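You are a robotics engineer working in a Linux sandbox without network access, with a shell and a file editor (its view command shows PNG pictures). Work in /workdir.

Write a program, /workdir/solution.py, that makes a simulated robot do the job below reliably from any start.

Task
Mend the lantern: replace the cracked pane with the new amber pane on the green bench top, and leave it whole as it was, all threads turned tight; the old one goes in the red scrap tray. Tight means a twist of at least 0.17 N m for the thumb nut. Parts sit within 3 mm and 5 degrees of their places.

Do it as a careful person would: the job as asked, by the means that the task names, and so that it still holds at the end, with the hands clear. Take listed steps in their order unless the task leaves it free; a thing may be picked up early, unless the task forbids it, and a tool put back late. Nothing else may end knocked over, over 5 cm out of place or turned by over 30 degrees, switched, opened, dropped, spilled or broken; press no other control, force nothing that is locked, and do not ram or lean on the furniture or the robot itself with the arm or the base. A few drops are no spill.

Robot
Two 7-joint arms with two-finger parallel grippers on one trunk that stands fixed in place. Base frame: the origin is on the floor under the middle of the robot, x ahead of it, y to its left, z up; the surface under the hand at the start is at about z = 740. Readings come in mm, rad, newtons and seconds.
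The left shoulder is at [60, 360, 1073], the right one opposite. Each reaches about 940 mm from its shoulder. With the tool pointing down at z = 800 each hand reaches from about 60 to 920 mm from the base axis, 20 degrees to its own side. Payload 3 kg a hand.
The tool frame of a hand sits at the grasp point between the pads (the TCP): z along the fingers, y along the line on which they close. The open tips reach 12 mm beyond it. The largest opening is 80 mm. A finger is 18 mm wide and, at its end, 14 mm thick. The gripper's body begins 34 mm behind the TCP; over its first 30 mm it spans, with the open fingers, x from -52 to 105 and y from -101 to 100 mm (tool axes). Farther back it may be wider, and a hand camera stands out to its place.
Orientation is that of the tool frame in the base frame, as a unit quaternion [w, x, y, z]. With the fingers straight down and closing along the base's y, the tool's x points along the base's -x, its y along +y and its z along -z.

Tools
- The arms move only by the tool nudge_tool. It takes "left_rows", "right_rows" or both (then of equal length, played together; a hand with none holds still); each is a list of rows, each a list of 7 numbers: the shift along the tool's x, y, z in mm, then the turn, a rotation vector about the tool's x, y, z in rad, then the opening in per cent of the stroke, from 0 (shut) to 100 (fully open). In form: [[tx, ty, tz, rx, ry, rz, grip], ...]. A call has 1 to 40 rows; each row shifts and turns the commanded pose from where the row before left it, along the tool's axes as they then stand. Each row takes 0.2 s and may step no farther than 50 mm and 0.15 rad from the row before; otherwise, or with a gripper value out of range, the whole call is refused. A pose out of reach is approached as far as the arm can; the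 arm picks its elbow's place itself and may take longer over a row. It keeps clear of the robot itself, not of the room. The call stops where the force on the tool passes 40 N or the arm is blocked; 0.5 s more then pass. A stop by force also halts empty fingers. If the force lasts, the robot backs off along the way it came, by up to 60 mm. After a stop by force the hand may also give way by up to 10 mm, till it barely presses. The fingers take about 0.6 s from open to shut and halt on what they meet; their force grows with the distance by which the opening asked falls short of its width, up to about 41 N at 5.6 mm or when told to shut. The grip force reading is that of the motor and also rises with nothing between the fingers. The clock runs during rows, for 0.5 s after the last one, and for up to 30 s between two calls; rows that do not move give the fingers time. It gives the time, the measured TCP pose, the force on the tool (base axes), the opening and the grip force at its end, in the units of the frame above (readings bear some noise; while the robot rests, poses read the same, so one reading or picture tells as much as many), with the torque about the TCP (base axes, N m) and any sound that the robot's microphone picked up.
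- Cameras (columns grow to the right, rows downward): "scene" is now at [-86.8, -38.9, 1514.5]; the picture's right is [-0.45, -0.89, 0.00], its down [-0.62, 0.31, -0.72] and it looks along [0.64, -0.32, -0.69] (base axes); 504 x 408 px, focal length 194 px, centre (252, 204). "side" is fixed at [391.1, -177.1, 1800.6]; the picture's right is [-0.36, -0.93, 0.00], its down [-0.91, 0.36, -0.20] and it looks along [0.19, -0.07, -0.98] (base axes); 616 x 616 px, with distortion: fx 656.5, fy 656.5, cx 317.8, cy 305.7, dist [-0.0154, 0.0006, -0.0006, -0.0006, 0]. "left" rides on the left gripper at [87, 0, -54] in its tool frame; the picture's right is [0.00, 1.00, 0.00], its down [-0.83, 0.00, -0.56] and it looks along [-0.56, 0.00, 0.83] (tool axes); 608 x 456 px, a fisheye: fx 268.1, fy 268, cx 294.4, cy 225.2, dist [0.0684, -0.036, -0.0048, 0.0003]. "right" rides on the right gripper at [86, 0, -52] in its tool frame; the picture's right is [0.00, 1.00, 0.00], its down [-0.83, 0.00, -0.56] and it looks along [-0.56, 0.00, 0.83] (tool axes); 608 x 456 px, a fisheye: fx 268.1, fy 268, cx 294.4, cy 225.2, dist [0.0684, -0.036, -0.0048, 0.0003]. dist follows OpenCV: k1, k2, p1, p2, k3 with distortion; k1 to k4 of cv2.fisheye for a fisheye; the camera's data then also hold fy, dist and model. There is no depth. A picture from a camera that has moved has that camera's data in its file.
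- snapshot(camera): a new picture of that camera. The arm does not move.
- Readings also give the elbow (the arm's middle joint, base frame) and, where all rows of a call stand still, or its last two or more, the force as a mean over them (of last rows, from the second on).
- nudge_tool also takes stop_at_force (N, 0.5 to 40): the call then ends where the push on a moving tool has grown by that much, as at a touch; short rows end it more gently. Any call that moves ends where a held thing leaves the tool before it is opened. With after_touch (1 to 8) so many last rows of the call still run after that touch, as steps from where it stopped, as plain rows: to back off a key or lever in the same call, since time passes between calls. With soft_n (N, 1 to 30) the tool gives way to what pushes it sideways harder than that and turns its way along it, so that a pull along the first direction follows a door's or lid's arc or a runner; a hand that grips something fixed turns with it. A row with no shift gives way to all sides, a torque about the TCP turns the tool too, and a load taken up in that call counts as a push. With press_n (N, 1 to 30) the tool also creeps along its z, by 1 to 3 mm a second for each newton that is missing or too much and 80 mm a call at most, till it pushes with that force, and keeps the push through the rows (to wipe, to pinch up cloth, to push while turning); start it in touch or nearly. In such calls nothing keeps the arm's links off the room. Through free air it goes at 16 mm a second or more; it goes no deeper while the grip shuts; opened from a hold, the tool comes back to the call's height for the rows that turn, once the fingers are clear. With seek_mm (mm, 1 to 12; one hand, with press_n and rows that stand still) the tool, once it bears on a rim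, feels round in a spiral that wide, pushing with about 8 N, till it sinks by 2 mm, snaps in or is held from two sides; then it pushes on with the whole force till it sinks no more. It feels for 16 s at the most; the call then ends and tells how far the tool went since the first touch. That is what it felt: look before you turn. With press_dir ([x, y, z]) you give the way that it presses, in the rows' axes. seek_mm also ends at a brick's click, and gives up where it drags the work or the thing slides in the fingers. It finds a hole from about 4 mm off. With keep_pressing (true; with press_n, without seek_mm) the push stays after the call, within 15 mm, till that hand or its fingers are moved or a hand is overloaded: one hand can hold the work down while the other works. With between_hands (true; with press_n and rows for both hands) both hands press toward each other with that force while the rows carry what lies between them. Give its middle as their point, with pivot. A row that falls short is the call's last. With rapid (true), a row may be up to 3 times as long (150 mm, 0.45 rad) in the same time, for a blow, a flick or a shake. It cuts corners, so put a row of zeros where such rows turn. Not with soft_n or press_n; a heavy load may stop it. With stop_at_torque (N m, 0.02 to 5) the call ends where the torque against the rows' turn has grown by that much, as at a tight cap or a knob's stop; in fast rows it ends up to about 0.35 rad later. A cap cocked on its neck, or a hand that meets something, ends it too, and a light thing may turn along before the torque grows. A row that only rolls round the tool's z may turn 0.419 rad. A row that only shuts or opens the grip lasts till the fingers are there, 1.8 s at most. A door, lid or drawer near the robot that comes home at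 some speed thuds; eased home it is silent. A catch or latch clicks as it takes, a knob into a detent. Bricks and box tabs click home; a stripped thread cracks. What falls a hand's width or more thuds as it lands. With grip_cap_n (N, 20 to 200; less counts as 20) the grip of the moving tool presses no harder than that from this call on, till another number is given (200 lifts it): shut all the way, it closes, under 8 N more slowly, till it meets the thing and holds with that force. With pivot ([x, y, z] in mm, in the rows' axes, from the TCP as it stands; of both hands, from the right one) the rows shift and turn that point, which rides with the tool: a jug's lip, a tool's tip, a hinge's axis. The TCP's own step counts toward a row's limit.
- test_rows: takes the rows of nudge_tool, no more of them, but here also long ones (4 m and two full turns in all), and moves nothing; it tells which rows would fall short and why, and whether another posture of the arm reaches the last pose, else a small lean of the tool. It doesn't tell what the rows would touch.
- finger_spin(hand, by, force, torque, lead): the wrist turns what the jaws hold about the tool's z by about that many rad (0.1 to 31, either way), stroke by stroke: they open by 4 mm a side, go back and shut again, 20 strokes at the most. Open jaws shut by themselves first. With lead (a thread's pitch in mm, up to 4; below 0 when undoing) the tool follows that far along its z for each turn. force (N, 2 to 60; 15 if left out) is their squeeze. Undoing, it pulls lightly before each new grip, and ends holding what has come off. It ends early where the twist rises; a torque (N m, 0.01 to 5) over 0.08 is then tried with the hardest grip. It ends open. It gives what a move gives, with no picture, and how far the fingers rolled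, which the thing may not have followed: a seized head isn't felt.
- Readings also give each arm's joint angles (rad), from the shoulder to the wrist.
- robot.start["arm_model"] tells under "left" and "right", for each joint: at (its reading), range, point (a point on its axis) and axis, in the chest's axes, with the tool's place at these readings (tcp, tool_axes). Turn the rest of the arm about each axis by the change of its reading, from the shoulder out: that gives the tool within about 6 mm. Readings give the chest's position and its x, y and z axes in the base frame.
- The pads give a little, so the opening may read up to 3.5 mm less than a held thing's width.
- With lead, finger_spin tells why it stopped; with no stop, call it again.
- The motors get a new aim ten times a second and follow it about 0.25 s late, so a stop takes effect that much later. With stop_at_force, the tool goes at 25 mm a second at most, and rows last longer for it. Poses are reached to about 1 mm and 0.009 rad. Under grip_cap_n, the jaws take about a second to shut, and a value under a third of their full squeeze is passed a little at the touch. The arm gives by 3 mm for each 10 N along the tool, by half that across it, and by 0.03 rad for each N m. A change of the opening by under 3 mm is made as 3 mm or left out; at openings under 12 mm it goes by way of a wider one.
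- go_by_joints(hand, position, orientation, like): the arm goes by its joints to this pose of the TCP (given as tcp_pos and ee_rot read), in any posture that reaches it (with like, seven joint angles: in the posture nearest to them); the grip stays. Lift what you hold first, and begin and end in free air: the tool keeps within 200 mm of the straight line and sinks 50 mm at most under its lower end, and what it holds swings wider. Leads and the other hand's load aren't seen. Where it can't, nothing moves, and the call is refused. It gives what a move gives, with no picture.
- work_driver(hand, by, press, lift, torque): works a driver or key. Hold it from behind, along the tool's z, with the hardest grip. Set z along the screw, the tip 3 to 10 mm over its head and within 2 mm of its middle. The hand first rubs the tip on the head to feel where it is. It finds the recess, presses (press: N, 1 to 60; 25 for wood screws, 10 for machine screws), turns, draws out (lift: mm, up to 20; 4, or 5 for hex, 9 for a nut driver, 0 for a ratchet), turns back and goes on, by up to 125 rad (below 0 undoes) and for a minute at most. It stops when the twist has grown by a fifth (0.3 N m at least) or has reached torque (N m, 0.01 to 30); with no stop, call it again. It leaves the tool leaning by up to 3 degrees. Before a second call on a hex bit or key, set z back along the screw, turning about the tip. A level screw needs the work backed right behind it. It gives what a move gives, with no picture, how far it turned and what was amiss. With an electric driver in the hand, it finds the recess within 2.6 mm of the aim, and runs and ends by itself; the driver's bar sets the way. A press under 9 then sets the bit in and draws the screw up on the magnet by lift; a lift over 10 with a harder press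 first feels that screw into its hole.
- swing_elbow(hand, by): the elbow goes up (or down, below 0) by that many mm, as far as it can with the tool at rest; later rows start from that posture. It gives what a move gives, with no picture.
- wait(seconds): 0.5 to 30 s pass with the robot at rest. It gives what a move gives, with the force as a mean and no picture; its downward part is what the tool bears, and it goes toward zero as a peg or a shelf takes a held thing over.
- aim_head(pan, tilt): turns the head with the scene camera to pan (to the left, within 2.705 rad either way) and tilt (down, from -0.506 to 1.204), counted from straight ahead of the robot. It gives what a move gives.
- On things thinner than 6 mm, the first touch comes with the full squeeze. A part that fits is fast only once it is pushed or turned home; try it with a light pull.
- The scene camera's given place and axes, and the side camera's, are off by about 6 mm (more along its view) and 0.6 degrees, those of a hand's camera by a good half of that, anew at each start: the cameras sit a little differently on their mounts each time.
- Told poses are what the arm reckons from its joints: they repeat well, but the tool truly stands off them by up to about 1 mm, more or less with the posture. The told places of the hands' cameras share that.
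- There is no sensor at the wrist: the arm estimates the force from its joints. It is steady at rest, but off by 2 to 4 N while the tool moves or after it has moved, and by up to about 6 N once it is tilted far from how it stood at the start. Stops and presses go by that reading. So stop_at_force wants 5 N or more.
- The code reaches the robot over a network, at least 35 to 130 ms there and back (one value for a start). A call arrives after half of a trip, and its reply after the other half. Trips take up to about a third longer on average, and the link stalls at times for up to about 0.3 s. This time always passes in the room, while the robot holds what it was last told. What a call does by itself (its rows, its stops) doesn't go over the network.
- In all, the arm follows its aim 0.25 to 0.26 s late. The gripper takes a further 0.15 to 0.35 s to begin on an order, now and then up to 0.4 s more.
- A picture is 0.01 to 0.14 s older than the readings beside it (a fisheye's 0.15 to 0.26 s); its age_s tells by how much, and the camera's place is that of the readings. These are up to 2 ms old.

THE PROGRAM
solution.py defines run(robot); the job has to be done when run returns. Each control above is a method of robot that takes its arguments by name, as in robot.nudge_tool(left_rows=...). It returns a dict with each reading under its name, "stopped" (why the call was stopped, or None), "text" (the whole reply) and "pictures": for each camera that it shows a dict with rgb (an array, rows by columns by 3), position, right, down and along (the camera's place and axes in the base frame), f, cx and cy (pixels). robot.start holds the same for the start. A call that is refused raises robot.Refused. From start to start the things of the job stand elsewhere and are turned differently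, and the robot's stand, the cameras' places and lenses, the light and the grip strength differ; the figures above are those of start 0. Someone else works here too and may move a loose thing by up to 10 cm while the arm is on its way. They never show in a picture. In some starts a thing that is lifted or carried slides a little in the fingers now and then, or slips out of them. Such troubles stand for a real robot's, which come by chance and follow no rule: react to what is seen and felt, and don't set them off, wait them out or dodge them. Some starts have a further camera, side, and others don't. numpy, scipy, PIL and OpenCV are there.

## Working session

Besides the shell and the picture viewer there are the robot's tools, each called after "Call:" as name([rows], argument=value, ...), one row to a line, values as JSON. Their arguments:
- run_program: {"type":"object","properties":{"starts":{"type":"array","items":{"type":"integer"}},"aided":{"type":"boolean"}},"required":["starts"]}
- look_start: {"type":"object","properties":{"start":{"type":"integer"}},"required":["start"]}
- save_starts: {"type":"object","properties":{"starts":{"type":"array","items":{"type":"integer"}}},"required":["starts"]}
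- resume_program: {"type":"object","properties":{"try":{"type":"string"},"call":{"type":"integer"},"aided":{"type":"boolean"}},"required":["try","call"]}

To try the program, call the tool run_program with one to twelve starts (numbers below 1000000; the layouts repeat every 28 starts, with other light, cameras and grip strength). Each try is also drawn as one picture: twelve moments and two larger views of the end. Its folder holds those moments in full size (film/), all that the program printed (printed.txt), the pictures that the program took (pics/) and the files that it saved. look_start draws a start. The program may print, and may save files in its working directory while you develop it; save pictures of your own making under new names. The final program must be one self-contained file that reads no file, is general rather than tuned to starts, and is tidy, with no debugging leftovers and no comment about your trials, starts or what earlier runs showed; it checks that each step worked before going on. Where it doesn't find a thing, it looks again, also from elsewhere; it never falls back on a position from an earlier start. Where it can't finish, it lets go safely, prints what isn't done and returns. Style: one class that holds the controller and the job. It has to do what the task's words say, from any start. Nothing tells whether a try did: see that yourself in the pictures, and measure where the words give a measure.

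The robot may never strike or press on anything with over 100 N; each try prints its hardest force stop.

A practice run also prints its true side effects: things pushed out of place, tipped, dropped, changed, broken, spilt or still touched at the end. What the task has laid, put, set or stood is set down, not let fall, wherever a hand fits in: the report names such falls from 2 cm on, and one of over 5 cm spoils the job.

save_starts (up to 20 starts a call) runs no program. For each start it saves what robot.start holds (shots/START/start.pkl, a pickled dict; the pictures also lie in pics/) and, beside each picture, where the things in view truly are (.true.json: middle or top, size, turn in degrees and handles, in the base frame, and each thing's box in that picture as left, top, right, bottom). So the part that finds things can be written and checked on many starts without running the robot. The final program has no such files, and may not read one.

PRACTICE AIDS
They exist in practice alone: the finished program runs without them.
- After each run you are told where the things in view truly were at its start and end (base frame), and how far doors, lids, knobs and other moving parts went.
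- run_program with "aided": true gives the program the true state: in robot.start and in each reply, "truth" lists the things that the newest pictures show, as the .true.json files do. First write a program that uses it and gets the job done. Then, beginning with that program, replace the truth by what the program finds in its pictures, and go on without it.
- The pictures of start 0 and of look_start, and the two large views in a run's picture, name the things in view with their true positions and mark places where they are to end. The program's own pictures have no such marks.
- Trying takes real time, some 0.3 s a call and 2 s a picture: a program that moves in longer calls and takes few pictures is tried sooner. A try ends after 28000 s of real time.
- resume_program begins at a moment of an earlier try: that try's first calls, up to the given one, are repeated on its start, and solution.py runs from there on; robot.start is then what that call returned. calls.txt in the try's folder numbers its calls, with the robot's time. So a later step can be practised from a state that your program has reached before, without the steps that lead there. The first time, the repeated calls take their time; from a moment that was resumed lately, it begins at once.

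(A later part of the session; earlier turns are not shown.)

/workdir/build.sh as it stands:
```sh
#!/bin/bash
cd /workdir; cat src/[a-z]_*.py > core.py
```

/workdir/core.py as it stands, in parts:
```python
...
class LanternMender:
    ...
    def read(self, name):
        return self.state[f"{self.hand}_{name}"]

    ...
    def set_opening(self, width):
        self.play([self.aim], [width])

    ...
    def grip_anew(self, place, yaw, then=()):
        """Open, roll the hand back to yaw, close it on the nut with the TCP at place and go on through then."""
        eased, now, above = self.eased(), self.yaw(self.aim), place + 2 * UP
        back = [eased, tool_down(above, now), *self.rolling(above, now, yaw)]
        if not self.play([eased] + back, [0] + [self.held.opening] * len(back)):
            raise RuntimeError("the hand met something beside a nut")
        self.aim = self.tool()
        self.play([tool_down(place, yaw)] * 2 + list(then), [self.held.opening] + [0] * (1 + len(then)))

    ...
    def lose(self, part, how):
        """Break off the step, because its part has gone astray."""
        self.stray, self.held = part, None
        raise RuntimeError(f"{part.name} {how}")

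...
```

```bash
cd /workdir && python pv2.py 113_start1065 right 430 434 453 467 469 471 473 475 479 481 484 486 >/dev/null 2>&1; cat pv2.py; sed -n 376,430p runs/113_start1065/calls.txt | paste - - - - | head -3; sed -n 745,778p solution.py; sed -n 1075,1092p solution.py; ls runs/113_start1065/pics | tail -n 80 | head -n 50 | tr '\n' ' '
```

```text
import sys,glob,json,numpy as np
from PIL import Image,ImageDraw
run,hand=sys.argv[1:3];ks=sys.argv[3:]
if not ks:
    for f in sorted(glob.glob(f'runs/{run}/pics/*{hand}.json')):
        j=json.load(open(f));r,d,a,p=(np.array(j[k]) for k in('right','down','along','position'))
        x=-0.83*d-0.56*a;z=-0.56*d+0.83*a;tcp=p-86*x+52*z
        print(f.split('/')[-1][:3],tcp.round().astype(int),round(np.degrees(np.arctan2(x[1],x[0]))),end=' | ')
else:
    im=Image.new('RGB',(3*456,(len(ks)+2)//3*342))
    for i,k in enumerate(ks):
        x=Image.open(f'runs/{run}/pics/{k}_{hand}.png').convert('RGB').resize((456,342));ImageDraw.Draw(x).text((4,4),str(k),fill='yellow');im.paste(x,(456*(i%3),342*(i//3)))
    im.save('my/v.png')
376 761.8 s nudge_tool	377 761.9 s snapshot	378 763.3 s nudge_tool	379 763.4 s snapshot
380 764.9 s nudge_tool	381 764.9 s snapshot	382 766.4 s nudge_tool	383 766.5 s snapshot
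384 771.0 s nudge_tool	385 772.4 s nudge_tool	386 773.2 s nudge_tool	387 773.2 s snapshot
    def rows(self, poses, openings):
        """The rows that lead from the present aim through these poses, as the tools' argument."""
        rows = [[*(inverse(A) @ B)[:3, 3], *turn_between(A, B), opening / 0.8]
                for A, B, opening in zip([self.aim, *poses], poses, openings)]
        return {f"{self.hand}_rows": np.round(rows, 6).tolist()}

    def play(self, poses, openings=None, **options):
        """Run one row for each pose, with these openings or the present one. True if nothing stopped them."""
        openings = openings or [self.opening] * len(poses)
        for first in range(0, len(poses), 40):
            last = min(first + 40, len(poses))
            self.state = self.robot.nudge_tool(**self.rows(poses[first:last], openings[first:last]), **options)
            self.aim, self.opening = poses[last - 1], openings[last - 1]
            if self.state["stopped"] or "seek_mm" in options:
                self.aim = self.tool()
            if "press_n" in options and not self.state["stopped"]:
                self.aim = at_height(self.aim, self.tool()[2, 3] - GIVE * options["press_n"])
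            if self.held and self.read("gripper_width") < self.held.width - 3.6:
                self.lose(self.held, "slipped out of the fingers")
            if self.state["stopped"]:
                return False
        return True

    def set_opening(self, width):
        self.play([self.aim], [width])

    def eased(self):
        """The aim at which the hand no longer presses down."""
        return at_height(self.aim, max(self.aim[2, 3], self.tool()[2, 3]))

    def heed_reading(self):
        """In free air, take half of what the tool lacks of its aim for a lasting error."""
        error = inverse(self.aim) @ self.tool()
        self.aim = self.aim @ pose(error[:3, 3] / 2, turn_between(np.eye(4), error) / 2)
        self.assemble()
        return part.seated or part.T is not None

    def locate(self, item, view=None):
        """Fix a thing's pose from where the hand is. True if it was still about where it had been."""
        last, views = item.T, [view or self.look()]
        found = fit(item, views, self.things(but=item))
        if found.share < 0.55:
            elsewhere = self.best_fit(item, views, self.guesses(item, views, last[:3, 3], 120))
            found = max(found, elsewhere, key=lambda other: other.share)
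        stayed = gap(found.T, last) < 6 and abs(turn_between(found.T, last)[2]) < 0.1
        if found.share < (0.33 if stayed else 0.4) or found.count < 25:
            self.find(item, last)
            return False
        item.T = found.T
        return stayed

    def fit_held(self, view, T, play, reaches):
436_right.json 436_right.png 438_right.json 438_right.png 440_right.json 440_right.png 442_right.json 442_right.png 444_right.json 444_right.png 447_right.json 447_right.png 449_right.json 449_right.png 451_right.json 451_right.png 453_right.json 453_right.png 455_right.json 455_right.png 457_right.json 457_right.png 459_right.json 459_right.png 461_right.json 461_right.png 463_right.json 463_right.png 465_right.json 465_right.png 467_right.json 467_right.png 469_right.json 469_right.png 471_right.json 471_right.png 473_right.json 473_right.png 475_right.json 475_right.png 479_right.json 479_right.png 481_right.json 481_right.png 484_right.json 484_right.png 486_right.json 486_right.png 488_right.json 488_right.png 
```

View /workdir/my/v.png

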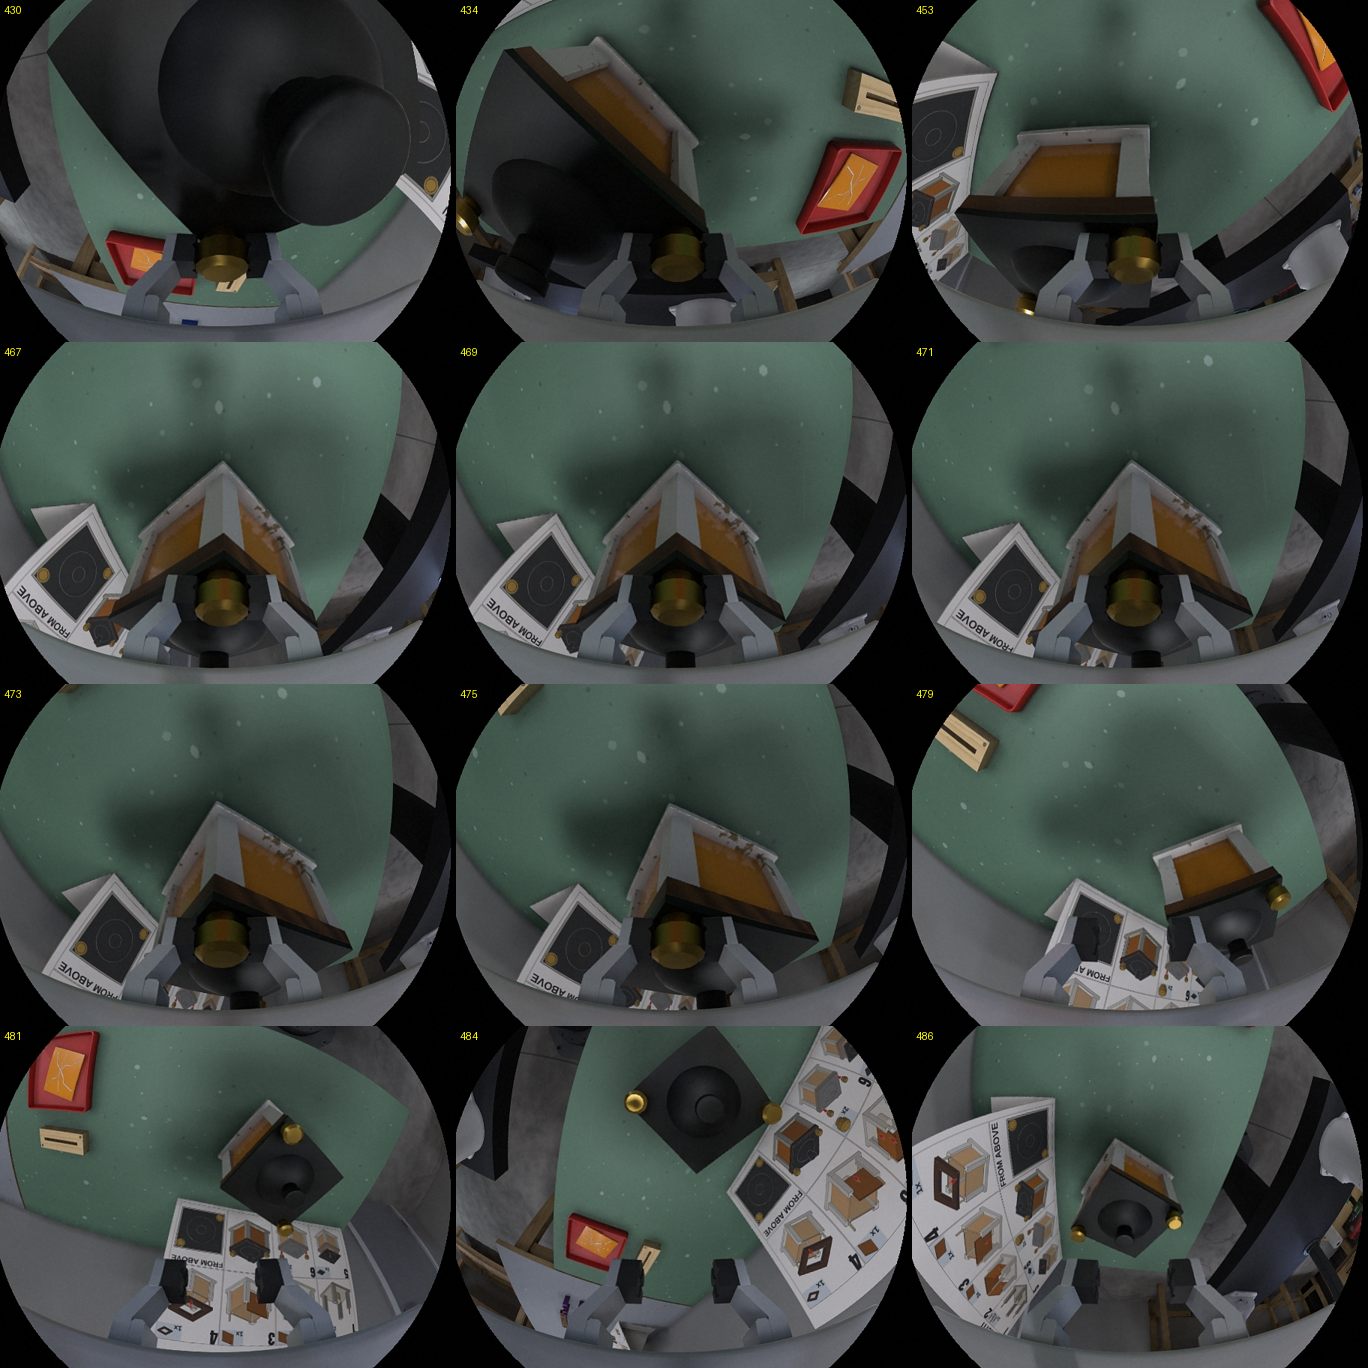

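```bash
cd /workdir && ls runs/113_start1065/pics | grep -E '^(47[0-9]|48[0-3])' | tr '\n' ' '; echo; cat runs/113_start1065/pics/475_right.json | head -c 700; echo; sed -n 196,222p solution.py; sed -n 600,735p solution.py; sed -n 964,975p solution.py; sed -n 1345,1356p solution.py; cat rs.sh; sed -n 1,60p harness.py
```

```text
471_right.json 471_right.png 473_right.json 473_right.png 475_right.json 475_right.png 479_right.json 479_right.png 481_right.json 481_right.png 
{"position": [517.4, -381.9, 925.8], "right": [-0.8926, 0.4507, -0.0046], "down": [0.3689, 0.7364, 0.5672], "along": [0.259, 0.5045, -0.8236], "f": 268.1, "cx": 294.4, "cy": 225.2, "fy": 268.0, "dist": [0.0684, -0.036, -0.0048, 0.0003], "model": "fisheye", "age_s": 0.194}
LOOSE = (10, 10, 8, 0.15, 0.15, 0.3)  # and of one that has fallen
SNUG = (0.5, 0.5, 0.5, 0.005, 0.005, 0.01)  # and of one that sits in its place
CELL = 4.0  # the grid of the map of the bench
INSET = 1.5  # how far inside a part's edges its colour is looked for


def make_view(picture, mount=np.eye(4), hidden_by=()):
    """A picture with its colours scaled to the bench top's, and the camera that took it."""
    rgb = picture["rgb"].astype(np.float32)
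    soft = cv2.GaussianBlur(rgb, (0, 0), 1.5)[::3, ::3].reshape(-1, 3) + 1
    red, green, blue = np.log(soft).T
    bench = soft[(2 * green - red - blue > 0.3) & (green > red + 0.05) & (green > blue) & (soft[:, 1] > 40)]
    if len(bench) > 100:
        rgb *= PALETTE[0, 0] / np.median(bench[bench[:, 1] >= np.median(bench[:, 1])], 0)
    told = np.eye(4)
    told[:3] = np.stack([picture[k] for k in ("right", "down", "along", "position")], 1)
    rgb = cv2.GaussianBlur(rgb, (0, 0), 0.7)
    yellow = 100 * (1 - (rgb[..., 2:] + 8) / (rgb[..., :2].max(-1, keepdims=True) + 8))
    return Record(rgb=rgb, channels=np.dstack([rgb, yellow]), told=told, T=told @ mount, hidden_by=list(hidden_by),
                  focal=np.array([picture["f"], picture.get("fy", picture["f"])]),
                  centre=np.array([picture["cx"], picture["cy"]]),
                  dist=picture["dist"] if picture.get("model") == "fisheye" else None)


def remounted(views, mount):
    """The views, with the camera sitting this far from where it is told to."""
    return [Record(**{**vars(view), "T": view.told @ mount}) for view in views]
    return cv2.convexHull(np.round((outline([item]) - corner)[:, :2] / CELL).astype(np.int32))


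# ---------------------------------------------------------------------------------- the job

ROLLS = (-3.63, 2.05)  # what the last joint can do, counted from where the camera faces the shoulder
EASY_ROLLS = (-3.1, 1.6)  # what it can do wherever the elbow is
STRETCH = (250.0, 716.0)  # how far the wrist may be from the shoulder
ELBOW_UP = (0.0, 0.0, 2.1, 0.0, 1.05, 0.0)  # the angles of the joints after the first, with the upper arm straight up
GIVE = 0.35  # how far the arm yields along the tool for each newton
PITCH, TURNS = 1.0, 6.0  # a nut's rise per turn, and by how many turns it is screwed on
THREAD = PITCH * TURNS
NUT_GRIP = 15.5  # the height of the TCP over a nut's underside
TIGHT = 0.17  # N m
PULL = 0.1  # the last of a nut's way goes in turns this short
QUARTERS = np.arange(4) * np.pi / 2
MOUNT_PLAY = (4, 4, 8, 0.01, 0.01, 0.01)

MAX_LEAN = 0.87  # how far the hand may lean from straight down
JUT = 23.0  # how far a lying pane is slid over the bench's edge
SCOOP_LEAN, SCOOP_OPENING = 1.25, 30.0  # how the hand goes round it there
ALL_ROUND, HALF_ROUND = np.arange(0, 2 * np.pi, 0.25), np.arange(0, np.pi, 0.1)


def tipped(grasps, tips):
    """The grasps turned about the line on which the fingers close; above 0 the camera's side goes up."""
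    return [G @ pose(turn=(0, tip, 0)) for G in grasps for tip in tips]


def ever_more_tipped(grasps):
    """Lists of the grasps tipped ever farther; less so toward the camera, which would meet the bench."""
    return [tipped(grasps, (tip, -0.65 * tip)) for tip in np.arange(0, 3.6, 0.1)]


def endwise(middle):
    """Grasps from all round on the two ends of a part."""
    return [upright(0, 0, middle, yaw) @ pose(turn=(side * np.pi / 2, 0, 0)) for yaw in ALL_ROUND for side in (-1, 1)]


def anyhow(middle):
    """Grasps from all sides on a part that is about as round as a ball."""
    return [pose((0, 0, middle), turn) @ pose((0, 0, -3)) for turn in Rotation.random(2000, 0).as_rotvec()]


def across_bar(sides, y, z, places):
    """Grasps from above across a bar that runs along x, at these places on it."""
    return [upright(0, 0, 0, side) @ tool_down((x, y, z), yaw) for side in sides for x in places for yaw in (0, np.pi)]


def stud_holes(*heights):
    return [((x, y, z), np.sign(x * y)) for x in (-WALL, WALL) for y in (-WALL, WALL) for z in heights]


def turned_about(point, turn):
    return pose(point, turn) @ pose(np.negative(point))


# What is known of each kind of part:
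#   width, opening: how wide it is where it is held, and how far the fingers open to go round it
#   depth: how far it rises before it is free of its seat
#   period, flip: the turns after which it looks the same; mimic: the one after which it nearly does
#   keying: the turns after which it goes into its place again; the way round that it was comes first
#   marks, holes: the pattern that it is sought by, and its spots with a hole (1) or without (-1)
#   grasps: the tool's usual poses on it
#   awkward, rises: lists of further ones, the better first, and how much higher the fingers may be set
KINDS = {
    "nut": dict(solids=NUT, width=24.0, opening=36.0, depth=8.0, keying=[0.25],
                period=0.25, flip=np.eye(4), mimic=turned_about((0, 0, 12), (np.pi, 0, 0)),
                marks=top_marks(NUT[:1], 0), holes=[((0, 0, 0), 1), ((0, 0, 22), -1)],
                grasps=[tool_down((0, 0, NUT_GRIP), yaw) for yaw in ALL_ROUND],
                awkward=[*ever_more_tipped([tool_down((0, 0, 14.5), yaw) for yaw in ALL_ROUND]),
                         endwise(11), anyhow(11)],
                rises=(0, 5, 10)),
    "roof": dict(solids=ROOF, width=27.0, opening=50.0, depth=20.0, keying=[2 * np.pi, np.pi],
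                 period=np.pi / 2, flip=np.eye(4), mimic=upright(0, 0, 0, np.pi / 2),
                 marks=top_marks(ROOF[:1], 0), holes=stud_holes(6),
                 grasps=[tool_down((0, 0, 42), yaw) for yaw in QUARTERS],
                 awkward=ever_more_tipped([tool_down((0, 0, 42), yaw) for yaw in ALL_ROUND]), rises=(0, 5)),
    "frame": dict(solids=FRAME, width=24.0, opening=42.0, depth=34.0, keying=[2 * np.pi, np.pi],
                  period=np.pi / 2, flip=turned_about((0, 0, 7), unit(np.array([1, 1, 0])) * np.pi),
                  mimic=upright(0, 0, 0, np.pi / 2), marks=top_marks(FRAME, 0), holes=stud_holes(0, 14),
                  grasps=across_bar(QUARTERS, -WALL, 14, [0]),
                  awkward=ever_more_tipped(across_bar(QUARTERS, -WALL, 13, (-20, 0, 20))), rises=(0, 4)),
    "pane": dict(solids=PANE, width=5.0, opening=22.0, depth=88.0, keying=[np.pi],
                 period=np.pi, flip=turned_about(PANE[0].middle, (np.pi, 0, 0)),
                 mimic=turned_about(PANE[0].middle, (0, np.pi / 2, 0)), marks=top_marks(PANE + RACK, -8), holes=[],
                 grasps=across_bar([0], 0, PANE_TOP - 8, [0]),
                 awkward=[tipped(across_bar([0], 0, PANE_TOP - 10, (-33, -22, -12, 12, 22, 33)),
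                                 np.arange(-0.85, 0.86, 0.05))],
                 rises=(0,)),
}
BROAD = ("roof", "frame")  # these hide much from the camera, and tip in the fingers when they bear on a stud


def new_part(kind, name, home=None):
    """A part that is seated at home, its pose in the lantern, or else is at T: stood there, or fallen.
    spot is the place on the bench that is booked for it, misses are the tool's poses that failed to grasp it,
    and turns tells how far a nut is screwed on."""
    return Record(**KINDS[kind], kind=kind, name=name, home=home, seated=home is not None, fallen=False,
                  T=None, spot=None, misses=[], turns=TURNS)


def seated_solids(parts, count=None):
    """The solids, or the first count of them, of each of the parts that is seated, in the lantern's frame."""
    return [s for part in parts if part.seated for s in moved(part.solids[:count], part.home)]


class LanternMender:
    """The controller and the job. A step that can't be done raises a RuntimeError that says why."""

    def __init__(self, robot):
        self.robot, self.state = robot, robot.start
        self.use("right")
        self.mount = np.eye(4)  # where the hand's camera truly sits, from where it is told to
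        self.held, self.hold = None, None  # the part in the hand, and its pose in the tool frame
        self.stray = None  # the part that has left the fingers, or isn't where it was put
        self.nuts = [new_part("nut", "a thumb nut", upright(x, y, SEAT["nut"], 0)) for x, y in STUDS]
        self.roof = new_part("roof", "the roof", upright(0, 0, SEAT["roof"], 0))
        self.frame = new_part("frame", "the frame", upright(0, 0, SEAT["frame"], 0))
        self.panes = [new_part("pane", "a pane", upright(0, 0, 0, yaw) @ pose((0, -WALL, SEAT["pane"])))
                      for yaw in QUARTERS]
        self.new_pane = new_part("pane", "the new pane")
        self.new_pane.solids = PANE + RACK  # till it is lifted, the two are sought as one
        self.parts = [*self.nuts, self.roof, self.frame, *self.panes, self.new_pane]
        self.lantern = thing(BODY, None, kind="lantern", name="the lantern", period=np.pi)
        self.tray = thing(TRAY, None, kind="tray", name="the scrap tray", period=np.pi,
                          marks=top_marks([solid("red", (-85, 85), (-75, 75), (0, 25))], 0))
        self.rack, self.fixtures, self.scrapped = thing(RACK, None), [], False
        self.old_pane = self.bench = self.cells = self.bare = self.leeway = None
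        self.assemble()

    # ------------------------------------------------------------------------------ the arm

    def use(self, hand):
        self.hand, self.side = hand, 1 if hand == "right" else -1
        self.shoulder = np.add(self.robot.start["chest position"], self.robot.start["arm_model"][hand]["point"][0])
    # ------------------------------------------------------------------------------ looking

    def view_of(self, picture):
        hidden_by = [thing(PALM + fingers(self.read("gripper_width")), self.tool())]
        if self.held:
            hidden_by.append(thing(self.held.solids, self.tool() @ self.hold))
        return make_view(picture, self.mount, hidden_by)

    def look(self):
        return self.view_of(self.robot.snapshot(camera=self.hand)["pictures"][self.hand])

    def tour(self, places):
                return
            self.park()
        raise RuntimeError(f"{part.name} can't be stood up")

    def let_go(self, seated=False):
        part, self.held = self.held, None
        part.T, part.seated = self.tool() @ self.hold, seated
        self.assemble()
        self.play([self.eased()] * 2, [0, part.opening])
        self.move(raised(self.aim, 35), step=20, rest=4)

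    def bookings(self, but):
#!/bin/bash
# rs.sh run ck until [before-expr]
printf 'import sys;sys.path.insert(0,"/workdir")\nimport harness\nfrom harness import *\ndef run(robot):\n    harness.run(robot,resume="/workdir/runs/%s/ck%s.pkl",until=%s,before=%s)\n' $1 $2 $3 "${4:-None}" > /workdir/solution.py
grep "== step $2 " /workdir/runs/$1/log.txt | tail -1
"""dev harness: logging + checkpoints around core.LanternMender"""
import sys,os,pickle,time,json,traceback,builtins
sys.path.insert(0,'/workdir')
import numpy as np, core
from core import *
np.set_printoptions(suppress=True,precision=2,linewidth=250)
LOG=None;QUIET=[];SHARES=[];STEP=[0]
def log(*a):
    global LOG
    if LOG is None: LOG=open('log.txt','w')
    print(*a,file=LOG,flush=True)
class Proxy:
    def __init__(s,r,n0=0):
        s.r=r;s.n=n0;s.t=r.start.get('time_s',0);s.start=r.start;s.Refused=r.Refused;s.truth=r.start.get('truth',[]);s.m=None;s.snaps=0;s.verbose=True
    def heldlog(s):
        m=s.m;T=m.tool()@m.hold;h={'nut':11,'roof':24,'frame':7,'pane':43.5}[m.held.kind];c=carry_points(T,(0,0,h))
        t=min([t for t in s.truth if m.held.kind in t['name']] or [None],key=lambda t:t and np.linalg.norm(np.array(t['centre'])-c))
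        if t:
            d=(np.array(t['centre'])-c)
            if np.linalg.norm(d)>3.5: log('    HELD off',d,'tilt',t['tilt'],round(np.degrees(tilt_of(T))))
    def __getattr__(s,name):
        f=getattr(s.r,name)
        def g(**k):
            o=f(**k);s.n+=1;s.t=o.get('time_s',s.t)
            if name=='snapshot': s.snaps+=1;s.truth=o.get('truth',[]);s.m and s.m.held and s.heldlog();log(f'  #{s.n} snap',*[f"[{t['name']} {t['centre']} yaw{t['yaw']} tilt{t['tilt']}]" for t in s.truth if t.get('tilt',0)>2 and not(s.m and s.m.held and s.m.held.kind in t['name'])])
            else:
                h=s.m.hand if s.m else 'right'
                extra=[l.replace('the force on the tool changed by as much as was asked','force').replace('; the commanded pose','|').split('|')[0].replace('stopped in ','').replace(' (right hand)','').replace(' (left hand)','')[:150] for l in o['text'].split('\n') if l and not l.startswith(('left','right','time_s','chest','head'))]
                rows=k.get(h+'_rows',[])
                opt={a:b for a,b in k.items() if not a.endswith('_rows')}
                if name=='test_rows': log(f'  #{s.n} test',o['text'][:200].replace('\n',' '))
                if h+'_tcp_pos' in o and name!='test_rows': log(f"  #{s.n} [{s.t:.0f}] {name if name!='nudge_tool' else len(rows)} {opt or ''} p{o[h+'_tcp_pos']} F{o[h+'_contact_force']} Mz{o[h+'_moment'][2]} w{o[h+'_gripper_width']} q7 {o[h+'_joint angles'][6]} Q{[round(q,2) for q in o[h+'_joint angles'][:6]]} E{[round(q) for q in o[h+'_elbow']]}",*extra)
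            return o
        return g
def fmt(T): return f"({T[0,3]:.1f},{T[1,3]:.1f},{T[2,3]:.1f} yaw{np.degrees(yaw_of(T)):.1f} tilt{np.degrees(np.arccos(min(1,abs(T[2,2])))):.1f})"
def install(m,P):
    f0=core.fit;BUSY=[0];mv=core.make_view;REC=open('fits.pkl','wb')
    def make_view(*a,**k):
        v=mv(*a,**k);v.k=P.snaps;v.n=P.n;return v
    core.make_view=make_view
    def fit(item,views,*a,**k):
        if BUSY[0]:
            r=f0(item,views,*a,**k);SHARES.append(r.share);return r
        if len(a)==4 and a[2]==(8,5,3,2,2): return f0(item,views,*a,**k)
        if k.get('reaches')==(6,2): 
            r=f0(item,views,*a,**k);QUIET.append(f'{r.count}/{r.share:.2f}');return r
        rec=dict(item=thing(item.solids,item.T),views=[dict(k=v.k,n=v.n,mount=inverse(v.told)@v.T,hidden_by=v.hidden_by) for v in views],a=a,k=k,truth=P.truth,hand=m.hand)
        r=f0(item,views,*a,**k);rec['r']=r;pickle.dump(rec,REC);REC.flush();c=carry_points(r.T,np.mean([np.min([s.middle-s.half for s in item.solids[:1]],0),np.max([s.middle+s.half for s in item.solids[:1]],0)],0))
        T=[t for t in P.truth if 'centre' in t];tt=''
        want={id(NUT):'nut',id(ROOF):'roof',id(FRAME):'frame',id(TRAY):'tray'}.get(id(item.solids),'pane' if item.solids[0] is PANE[0] else 'white lantern')
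        T=[t for t in T if want in t['name']]
        if T:
            t=min(T,key=lambda t:np.linalg.norm(np.array(t['centre'])-c))
            top=carry_points(r.T,[0,0,t['size'][2]/2]);tt=f" err{top-np.array(t['centre'])} {np.degrees(wrapped(yaw_of(r.T)-np.radians(t['yaw']),np.pi/2)):.1f} tilt{t['tilt']}"
        log(f"    fit {want} {len(views)}v share {r.share:.2f} n{r.count} {fmt(r.T)} moved{r.T[:3,3]-item.T[:3,3]}{tt}")
        return r
    core.fit=fit
    s0=core.search
    def search(*a,**k):
        r=s0(*a,**k);log('    search',a[1][0][0],*[f'{s:.2f}@{T[0,3]:.0f},{T[1,3]:.0f},{T[2,3]:.0f}/{np.degrees(yaw_of(T)):.0f}' for s,T in r]);return r
```

```bash
cd /workdir && cat > solution.py <<'E'
def run(robot):
    print(robot.start["text"][:1800])
    o=robot.wait(seconds=0.5)
    print(o["text"][:1500])
E
```

```text
(no output)
```

Call:
resume_program(try="113_start1065", call=428, aided=true)

```text
start 1065: the program ran to its end; ended at 807 s after 1 calls; force stops 1, the hardest at 40 N; side effects: ln roof is still touched; picture: runs/114_start1065/film.png
truly, at the start (base frame, mm): white lantern middle [561.0, -233.0, 807.0], turned -142.0 degrees; amber pane middle [520.0, -265.0, 795.0], turned -52.0 degrees; amber pane middle [620.0, -555.0, 791.0], turned -90.0 degrees; lantern frame middle [561.0, -233.0, 847.0], turned -142.0 degrees; lantern roof middle [561.0, -233.0, 878.0], turned -142.0 degrees; thumb nut middle [569.0, -160.0, 871.0], turned -142.0 degrees; thumb nut middle [552.0, -306.0, 871.0], turned -142.0 degrees; cracked pane middle [528.0, -192.0, 795.0], turned -142.0 degrees; red scrap tray top [480.0, -570.0, 744.0], turned -90.0 degrees; leaflet middle [772.0, -77.0, 885.0], turned -89.0 degrees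; red scrap tray middle [480.0, -570.0, 752.0], turned -90.0 degrees
truly, at the end (base frame, mm): white lantern middle [564.0, -231.0, 807.0], turned -142.0 degrees; amber pane middle [597.0, -273.0, 795.0], turned -142.0 degrees; amber pane middle [523.0, -263.0, 795.0], turned -52.0 degrees; amber pane middle [532.0, -191.0, 795.0], turned 38.0 degrees; lantern frame middle [565.0, -231.0, 847.0], turned -142.0 degrees; lantern roof middle [565.0, -232.0, 878.0], turned -142.0 degrees; thumb nut middle [573.0, -158.0, 871.0], turned -161.0 degrees; thumb nut middle [556.0, -304.0, 871.0], turned -105.0 degrees; cracked pane middle [483.0, -561.0, 746.0], turned 165.0 degrees; red scrap tray top [480.0, -570.0, 744.0], turned -90.0 degrees; red scrap tray middle [480.0, -570.0, 752.0], turned -90.0 degrees; leaflet middle [772.0, -77.0, 885.0], turned -89.0 degrees
time_s: 806.3
left_tcp_pos: [300.8, 430.5, 1150.0]
left_ee_rot: [0.0, -0.001, 1.0, 0.0]
left_contact_force: [1.4, 1.1, 1.6]
left_moment: [-0.02, 0.08, 0.21]
left_gripper_width: 80.1
left_grasp_force: 0.1
left_joint angles: [0.386, -1.152, -0.428, 2.656, -0.389, 1.599, 0.192]
left_elbow: [-166.0, 489.0, 1270.1]
right_tcp_pos: [554.7, -304.8, 872.7]
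right_ee_rot: [0.002, -0.523, 0.852, 0.0]
right_contact_force: [-2.0, -2.5, 0.8]
right_moment: [0.37, -0.19, 0.01]
right_gripper_width: 36.0
right_grasp_force: 0.5
right_joint angles: [0.047, 0.195, 0.061, 2.41, -0.021, 0.534, -0.974]
right_elbow: [202.1, -348.1, 1366.9]
right joints allow a turn about the tool's z of: [3.142, -2.793]
chest position: [0.0, 0.0, 1073.0]
chest axes: [[1.0, 0.0, 0.0], [0.0, 1.0, 0.0], [0.0, 0.0, 1.0]]
head pan, tilt: [-0.478, 0.803]
stops so far: 1, the hardest at 40 N
stopped in row 3 (right hand): the force on the tool passed its limit at 40 N (the readings are from after the stop); the commanded pose is now the measured one
time_s: 807.3
left_tcp_pos: [300.7, 430.5, 1150.1]
left_ee_rot: [0.0, -0.001, 1.0, 0.0]
left_contact_force: [1.3, 1.1, 1.6]
left_mean force: [1.35, 1.09, 1.57]
left_moment: [-0.02, 0.07, 0.21]
left_gripper_width: 80.1
left_grasp_force: 0.1
left_joint angles: [0.386, -1.152, -0.428, 2.656, -0.389, 1.599, 0.192]
left_elbow: [-166.0, 489.0, 1270.1]
right_tcp_pos: [554.9, -304.9, 872.7]
right_ee_rot: [0.002, -0.523, 0.852, -0.001]
right_contact_force: [-2.0, -2.6, 0.4]
right_mean force: [-1.97, -2.65, 0.49]
right_moment: [0.36, -0.21, 0.0]
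right_gripper_width: 36.0
right_grasp_force: 0.2
right_joint angles: [0.047, 0.195, 0.061, 2.41, -0.023, 0.532, -0.974]
right_elbow: [202.1, -348.1, 1366.9]
chest position: [0.0, 0.0, 1073.0]
chest axes: [[1.0, 0.0, 0.0], [0.0, 1.0, 0.0], [0.0, 0.0, 1.0]]
head pan, tilt: [-0.478, 0.803]
stops so far: 1, the hardest at 40 N
```

```bash
cd /workdir && cp cand_112.py solution.py; ls -t runs | head -2
```

```text
114_start1065
113_start1056
```

```bash
cd /workdir && cat > e54.py <<'E'
import glob
for f in glob.glob('src/*.py'):
    s=open(f).read()
    old='''            raise RuntimeError("the hand met something beside a nut")
'''
    new='''            self.set_opening(self.held.opening)
            self.lose(self.held, "can't be gripped anew, since the hand met something")
'''
    if old in s:
        open(f,'w').write(s.replace(old,new));print('edited',f)
E
python e54.py && ./build.sh && diff core.py cand_112.py; sed -n 733,744p core.py; sed -n 1004,1077p core.py; sed -n 1128,1170p core.py;  sed -n 1200,1217p core.py; sed -n 1243,1346p core.py; sed -n 60,130p harness.py | cut -c1-220
```

```text
edited src/f_job.py
1687,1688c1687
<             self.set_opening(self.held.opening)
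<             self.lose(self.held, "can't be gripped anew, since the hand met something")
---
>             raise RuntimeError("the hand met something beside a nut")
    def use(self, hand):
        self.hand, self.side = hand, 1 if hand == "right" else -1
        self.shoulder = np.add(self.robot.start["chest position"], self.robot.start["arm_model"][hand]["point"][0])
        self.aim, self.opening = self.tool(), min(80.0, self.read("gripper_width"))

    def read(self, name):
        return self.state[f"{self.hand}_{name}"]

    def tool(self):
        w, x, y, z = self.read("ee_rot")
        return pose(self.read("tcp_pos"), Rotation.from_quat([x, y, z, w]).as_rotvec())

    def lookouts(self, place, height):
        """Poses at this height, or higher if need be, from which the camera sees a place from each side."""
        aside = (170, -170) if self.held and self.held.kind in BROAD else (0, 100, -100)
        for roll in (0, 1.4, -1.5, -2.9):
            above = tool_down((*place[:2], BENCH + height), self.yaw_for(place, roll))
            poses = [above @ pose((back, across, -up)) for up in (0, 60, 120) for back in (30, 120) for across in aside]
            yield from self.usable(poses, width=self.opening)[:1]

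    def find(self, item, last):
        """Look for a thing that is no longer at the pose last: all round there, and then farther off.
        Half a turn doesn't show, so it is taken to have turned the shorter way."""
        for offset in (0, *(250 * heading(yaw) for yaw in QUARTERS)):
            around = at_height(last, BENCH)[:3, 3] + offset
            views = list(self.tour(self.lookouts(around, 300)))
            if views and (self.track_down(item, views, around) if item.kind in KINDS
                          else self.pick_out(item, views, around, 330)):
                if item.T is not None:
                    item.T = min(turned_by(item.T, np.pi), key=lambda T: np.linalg.norm(turn_between(T, last)))
                return
        raise RuntimeError(f"{item.name} can't be found")

    def track_down(self, part, views, around):
        """Have a close look at what may be a stray part in these views. True once its pose is known."""
        part.solids, part.T, part.fallen = KINDS[part.kind]["solids"], None, False
        found = fit(self.lantern, views, self.things(but=self.lantern), reaches=(12, 8, 5, 3, 2, 2))
        if found.share > 0.4:  # the part may have knocked it aside
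            self.lantern.T = found.T
        for place in sightings(views, part.solids, [self.bench, *self.things()], around):
            close = list(self.tour(self.lookouts(place, place[2] - BENCH + 80 + size_of(part.solids) / 2)))
            if len(close) > 1 and self.make_out(part, close, place):
                return True
        return False

    def sits_in_place(self, part, views, least=0.0):
        """Whether these views show the lantern's body where it is due, and the part in its place on it.
        Of a broad part, half of the edges have to agree, and the share least of them."""
        seated, body = thing(part.solids, self.lantern.T @ part.home), thing(BODY, self.lantern.T)
        rest = thing(BODY + seated_solids(other for other in self.parts if other is not part), self.lantern.T)
        others = [rest, *self.things(but=self.lantern)]
        if fit(body, views, [seated, *others], SNUG, (3, 2, 2)).share < 0.35:
            return False
        if part.kind in BROAD:
            return fit(seated, views, others, SNUG, (3, 2, 2)).share > max(0.5, least)
        return pane_shows(views, seated.T, [self.bench, *others])

    def on_its_stud(self, nut, T):
        """Whether a nut that is seen at T, either way up, is still caught in its thread."""
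        halfway = raised(self.lantern.T @ nut.home, THREAD / 2)
        return nut.turns > 0 and np.linalg.norm(carry_points(T, 11 * UP) - carry_points(halfway, 11 * UP)) < 9

    def make_out(self, part, views, place):
        """Give a part that may have come to rest in any way the pose in which these views show it."""
        others, (points, weights) = self.things(), probes(part.solids)
        guesses = tumbled_poses(views, part.solids, [self.bench, *others], place)
        starts = [T for guess in guesses for T in (guess, guess @ part.mimic)]
        fits = [fit(thing(part.solids, T), views, others, LOOSE) for T in starts]
        probed = np.array([carry_points(found.T, points) for found in fits])
        votes = tally(views, part.solids, [self.bench, *others], probed)
        likely = [(vote + found.share + hole_evidence(views, thing(part.solids, found.T), part.holes, others), found)
                  for vote, found in zip(votes @ weights, fits)
                  if vote > 0.3 and found.share > max(0.25, 1.2 - vote) and not self.is_twin(part, found.T)]
        best = max(likely, key=lambda entry: entry[0], default=(0, None))[1]
        if part.kind == "nut":
            part.seated = best is not None and self.on_its_stud(part, best.T)
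        else:
            part.seated = self.sits_in_place(part, views, 0.8 * best.share if best else 0)
        if best and not part.seated:
            part.T = max(best.T, best.T @ part.flip, key=lambda T: T[2, 2])
            part.fallen = part.kind == "pane" or not self.parked(part)
            if self.parked(part):
                part.T = at_height(levelled(part.T), BENCH)
        self.assemble()
        return part.seated or part.T is not None

    # ------------------------------------------------------------------------- taking stock

    def spot_lantern(self, lookout):
        """Seek the lantern with both hands' cameras, and take the nearer arm for the job.
        lookout is where the hands go for it, as (x, y to their own side, roll), if anywhere."""
        seen, self.mount = [], np.eye(4)
        for hand in ("left", "right"):
            self.use(hand)
            if lookout:
                place = np.array([lookout[0], -self.side * lookout[1], BENCH + 410])
                self.move(at_height(self.aim, place[2]))
                self.move(tool_down(place, self.yaw_for(place, lookout[2])), rest=4)
            around = np.array([self.aim[0, 3] + 100, self.aim[1, 3], BENCH])
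            seen += search([self.look()], self.lantern.marks, around, 400, HALF_ROUND, step=4, count=1)
        score, T = max(seen, key=lambda entry: entry[0])
        if score < 0.4:
            return False
        self.lantern.T = T
        idle, busy = ("right", "left") if T[1, 3] > 0 else ("left", "right")
        for hand in (idle, busy):
            self.use(hand)
            self.opening = 80.0
            self.move(at_height(self.aim, BENCH + 400))
            if hand == idle:
                self.move(tool_down((300, -430 * self.side, BENCH + 410), np.pi))
        return True

    def survey_bench(self):
        """Look over the bench from high up and fix the lantern roughly. Gives the views, if that works."""
        middle, views = self.lantern.T[:3, 3], []
        for roll, shift in ((0, (90, -200)), (0, (90, 200)), (0, (30, 0)), (-2.9, (0, 0))):
            self.move(tool_down(middle + 370 * UP, self.yaw_for(middle, roll)) @ pose((*shift, 0)), rest=4)
            views.append(self.look())
        # The last two views are from opposite sides, so a camera that sits askew errs in opposite ways.
        A, B = (search([view], self.lantern.marks, middle, 150, HALF_ROUND, count=1)[0][1] for view in views[2:])
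        between = upright(*(A[:3, 3] + B[:3, 3]) / 2, yaw_of(A))
        found = fit(thing(self.lantern.solids, between), views[2:], reaches=(8, 5, 3, 3), mount_play=MOUNT_PLAY)
        if found.share < 0.5:
            return None
        self.lantern.T, self.mount = found.T, found.mount
        self.map_bench(remounted(views, self.mount))
        return views

        return places

    def calibrate(self):
        """Look at the lantern from all round, which also tells how the camera sits on the hand.
        Gives the views, if they all agree."""
        middle = self.lantern.T[:3, 3]
        above = [tool_down(middle + height * UP, self.yaw_for(middle, roll))
                 for height, roll in ((280, -3.0), (200, -2.9), (200, -1.5), (200, 1.3))]
        places = self.usable(above, width=self.opening) + self.side_lookouts()
        views = list(self.tour(sorted(places, key=lambda T: self.attitude(T)[1])))
        if len(views) < 4:
            return None
        found = fit(self.lantern, views, reaches=(12, 8, 8, 5, 3, 2, 2), mount_play=MOUNT_PLAY)
        self.lantern.T, self.mount = found.T, found.mount
        views = remounted(views, self.mount)
        shares = [fit(self.lantern, [view], play=(0.1, 0.1, 0, 0, 0, 0), reaches=(2,)).share for view in views]
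        return views if min(shares) > 0.35 else None

    def take_stock(self):
        for lookout in (None, (450, 150, 0), (550, 350, 0), (450, 150, -2.9)):
            high = self.spot_lantern(lookout) and self.survey_bench()
            close = high and self.calibrate()
            if close and self.spot_crack(close):
                break
        else:
            raise RuntimeError("the lantern and its cracked pane can't be made out")
        high = remounted(high, self.mount)
        self.map_bench(high + close)
        self.pick_out_around(self.tray, high, 0)
        self.pick_out_around(self.new_pane, high, 8)
        self.rack.T, self.lantern.period = self.new_pane.T, np.pi / 2  # no thing is ever turned round far
        self.plan_parking()

    # ----------------------------------------------------------------------------- handling

    def hover(self, tool):
        """This pose, but at the lantern raised till all is above its top, as it may have been moved."""
        if gap(tool, self.lantern.T) > 2 * WALL:
            return tool
        moving = [thing(fingers(0), tool)] + ([thing(self.held.solids, tool @ self.hold)] if self.held else [])
        return raised(tool, max(0, outline([self.lantern])[:, 2].max() + 20 - outline(moving)[:, 2].min()))

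    def feasible(self, part, grasps, rise=0):
        """Those of the grasps, set higher by rise, that leave the fingers room and haven't failed twice."""
        T = self.where(part)
        tools = self.usable([raised(T @ G, rise) for G in grasps], 1, part.opening)
        return [inverse(T) @ tool for tool in tools
                if sum(gap(tool, other) < 6 and abs(tool[:3, 1] @ other[:3, 1]) > 0.9 for other in part.misses) < 2]

    def usual_grasp(self, part):
        """One of the usual poses of the tool on the part, if there is one by which it gets to its next place."""
        if part.fallen:
            return None
        T, grasps = self.where(part), self.feasible(part, part.grasps)
        if part.seated or part.kind == "nut":
            wishes = [[T]] if part.spot is None else [turned_by(part.spot, part.period), [T]]
        else:
            wishes = [turned_by(self.lantern.T @ part.home, period) for period in part.keying]
        return first_of(self.best_of([(G, [T @ G, goal @ G]) for G in grasps for goal in goals]) for goals in wishes)

    def awkward_grasp(self, part):
        """A pose of the tool on a part that can't be taken in the usual way."""
        T = self.where(part)
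        choices = (self.feasible(part, grasps, rise) for grasps in part.awkward for rise in part.rises)
        grasp = first_of(self.best_of([(G, [T @ G, backed(T @ G, 35)]) for G in grasps]) for grasps in choices)
        if grasp is None:
            raise RuntimeError(f"{part.name} lies where the fingers can't get round it")
        return grasp

    def take(self, part):
        """Close the fingers on the part. True if that is by one of the usual grasps."""
        if abs(self.read("joint angles")[2]) > np.pi / 2:  # the shoulder has turned over
            self.unwind()
        for _ in range(8):
            usual = self.usual_grasp(part)
            grasp = self.awkward_grasp(part) if usual is None else usual
            self.opening = part.opening
            self.travel(self.hover(backed(self.where(part) @ grasp, 35)))
            if not part.fallen and not self.locate(self.lantern if part.seated else part):
                continue
            target = self.where(part) @ grasp
            self.align(backed(target, 26))
            if self.descend(target, step=5) < 2.5:
                hold = inverse(self.tool()) @ self.where(part)
                self.set_opening(0)
                if abs(self.read("gripper_width") - part.width) < 3.6:
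                    self.held, self.hold = part, pose((hold[0, 3], inverse(grasp)[1, 3], hold[2, 3]))
                    self.hold[:3, :3], part.misses = inverse(grasp)[:3, :3], []
                    return usual is not None
                self.set_opening(part.opening)
            part.misses.append(target)
            self.move(backed(target, 35))
            if part.fallen:
                self.find(part, self.where(part))
        raise RuntimeError(f"{part.name} can't be grasped")

    def lift(self):
        """Draw the held part straight up, clear of where it stood."""
        part = self.held
        part.solids, part.seated, part.fallen = KINDS[part.kind]["solids"], False, False
        self.assemble()
        goals = [self.hover(raised(self.aim, height)) for height in range(36, 200, 12)]
        if not self.move(next((T for T, room in zip(goals, self.rooms(goals, 0)) if room > 10), goals[0]), step=8):
            raise RuntimeError(f"{part.name} is stuck")

    def pick_up(self, part):
        """Take the part off its place. True if the hand then has it by one of the usual grasps."""
        lying = part.kind == "pane" and part.fallen and tilt_of(part.T) > MAX_LEAN
        usual = self.take_lying(part) if lying else self.take(part)
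        if part.kind == "nut" and part.seated:
            self.unscrew()
        self.lift()
        if part.kind == "pane" and not usual:
            self.regrasp()
        return usual or part.kind == "pane"

    def fetch(self, part):
        """Pick up a loose part; till that is by one of the usual grasps, park it anew."""
        for _ in range(8):
            if self.pick_up(part):
                return
            self.park()
        r=s0(*a,**k);log('    search',a[1][0][0],*[f'{s:.2f}@{T[0,3]:.0f},{T[1,3]:.0f},{T[2,3]:.0f}/{np.degrees(yaw_of(T)):.0f}' for s,T in r]);return r
    core.search=search
    p0=core.pane_shift
    def ps(v,T):
        r=p0(v,T);t=min([t for t in P.truth if t['name']=='amber pane'] or [dict(centre=[0,0,0])],key=lambda t:np.linalg.norm(np.array(t['centre'])-T[:3,3]));log('    pane_shift',r,'true',carry_points(inverse(T),t['centr
    core.pane_shift=ps
    c0=core.crack_share
    def crack(*a):
        r=c0(*a)
        if r>=0: log("    crack",fmt(a[1]),round(r,3))
        return r
    core.crack_share=crack
    b0=LanternMender.best_fit
    def best_fit(self,item,views,guesses,**k):
        BUSY[0]=len(guesses)>3;r=b0(self,item,views,guesses,**k)
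        if BUSY[0]: log('    best of',len(guesses),f'{len(views)}v',f'{r.share:.2f}',r.count,r.count and fmt(r.T),r.count and r.T[:3,2],[(t['centre'],t['yaw'],t['tilt']) for t in P.truth if getattr(item,'kind','?') in t[
        BUSY[0]=0;return r
    LanternMender.best_fit=best_fit
    SEE=open('see.pkl','wb')
    def meta(views): return [dict(k=v.k,n=v.n,mount=inverse(v.told)@v.T,hidden_by=v.hidden_by) for v in views]
    def mine(kind): return [(t['centre'],t['yaw'],t['tilt']) for t in P.truth if kind in t['name'] and 'centre' in t and not (kind=='pane' and t['centre'][2]==795 and t['tilt']==0)]
    g0=core.sightings
    def sightings(views,solids,things,around):
        r=g0(views,solids,things,around);log('    sightings',len(views),np.round(r).tolist())
        pickle.dump(dict(what='sight',views=meta(views),solids=solids,things=things,around=around,truth=P.truth,r=r),SEE);SEE.flush();return r
    core.sightings=sightings
    o0=LanternMender.make_out;t0=core.tally;LAST=[0,[]]
    def tally(*a):
        r=t0(*a)
        if LAST[0] is None: LAST[0]=r
        return r
    core.tally=tally
    def bestlog(part):
        try: return max([(round(float(v+s),2),round(float(v),2)) for v,s in zip(LAST[0]@probes(part.solids)[1],SHARES)])
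        except Exception as e: return 'n/a'
    def make_out(self,part,views,place):
        rec=dict(what='make',views=meta(views),solids=part.solids,things=[thing(t.solids,t.T) for t in (self.bench,*self.things())],place=place,truth=P.truth,kind=part.kind)
        BUSY[0]=1;LAST[0]=None;SHARES.clear();r=o0(self,part,views,place);BUSY[0]=0;rec['T']=part.T;pickle.dump(rec,SEE);SEE.flush()
        h={'nut':11,'roof':24,'frame':7,'pane':43.5}[part.kind]
        log('    MADE',part.kind,len(views),r and f'{carry_points(self.where(part),(0,0,h)).round(1).tolist()} yaw{np.degrees(yaw_of(self.where(part))):.0f} tilt{np.degrees(tilt_of(self.where(part))):.0f} seated{int(part
    LanternMender.make_out=make_out
    i0=LanternMender.sits_in_place
    def sits_in_place(self,part,views,least=0):
        f=f0(thing(part.solids,self.lantern.T@part.home),views,self.things(),SNUG,(3,2,2));log(f'    SITS {part.kind} {len(views)}v {f.share:.2f} n{f.count}');b=BUSY[0];BUSY[0]=1;r=i0(self,part,views,least);BUSY[0]=b;log
    LanternMender.sits_in_place=sits_in_place
    a0=LanternMender.awkward_grasp
    def awkward_grasp(self,part):
        t=time.process_time();G=a0(self,part);T=self.where(part)@G;log(f'    awkward tip{lean_of(G):.2f} lean{lean_of(T):.2f} cam{T[2,0]:.2f} G{G[:3,3]} stretch{self.stretch(T):.0f} cpu{time.process_time()-t:.1f}');retur
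    LanternMender.awkward_grasp=awkward_grasp
    for name in 'find take lift let_go park regrasp seat lower lay_in_tray unscrew screw_down dragged stroke_range comes_off check_hold calibrate'.split()+EXTRA:
        def wrap(name,f):
            def g(self,*a,**k):
                name=='dragged' or log(f' > {name}',*[getattr(x,'name','') for x in a]);r=f(self,*a,**k)
                if name=='check_hold': log('    hold',self.hold[:3,3],Rotation.from_matrix(self.hold[:3,:3]@np.diag([1,-1,-1])).as_rotvec().round(3).tolist())
                elif name=='dragged': log(f' < dragged {r:.3f}',*QUIET[:6],[(t['centre'],t['yaw']) for t in P.truth if t['name']=='white lantern' or t['name']=='thumb nut' and t['centre'][2]>800]);QUIET.clear()
                elif r is not None and name!='calibrate': log(f' < {name}',r)
                return r
            return g
        if hasattr(LanternMender,name): setattr(LanternMender,name,wrap(name,getattr(LanternMender,name)))
EXTRA=['take_lying','draw_off','slide','scoop','has_tipped','unwind','recover','set_right','fetch','give_up','tray_holds_pane']
def run(robot,resume=None,until=None,before=None):
    first=0
    if resume:
        ck=pickle.load(open(resume,'rb'));P=Proxy(robot,ck['n']);P.start=ck['start']
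        m=LanternMender.__new__(LanternMender);m.__dict__.update(ck['vars']);m.robot=P;vars(m).setdefault('stray',None);vars(m).setdefault('scrapped',False);first=ck['step']
        for p in m.parts:
            s=p.solids;vars(p).update(KINDS[p.kind]);vars(p).setdefault('turns',0.0);vars(p).setdefault('misses',[]);p.solids=PANE+RACK if len(s)>len(p.solids) else p.solids
    else:
        P=Proxy(robot);m=LanternMender(P)
    P.m=m;install(m,P)
    if before: before(m)
```

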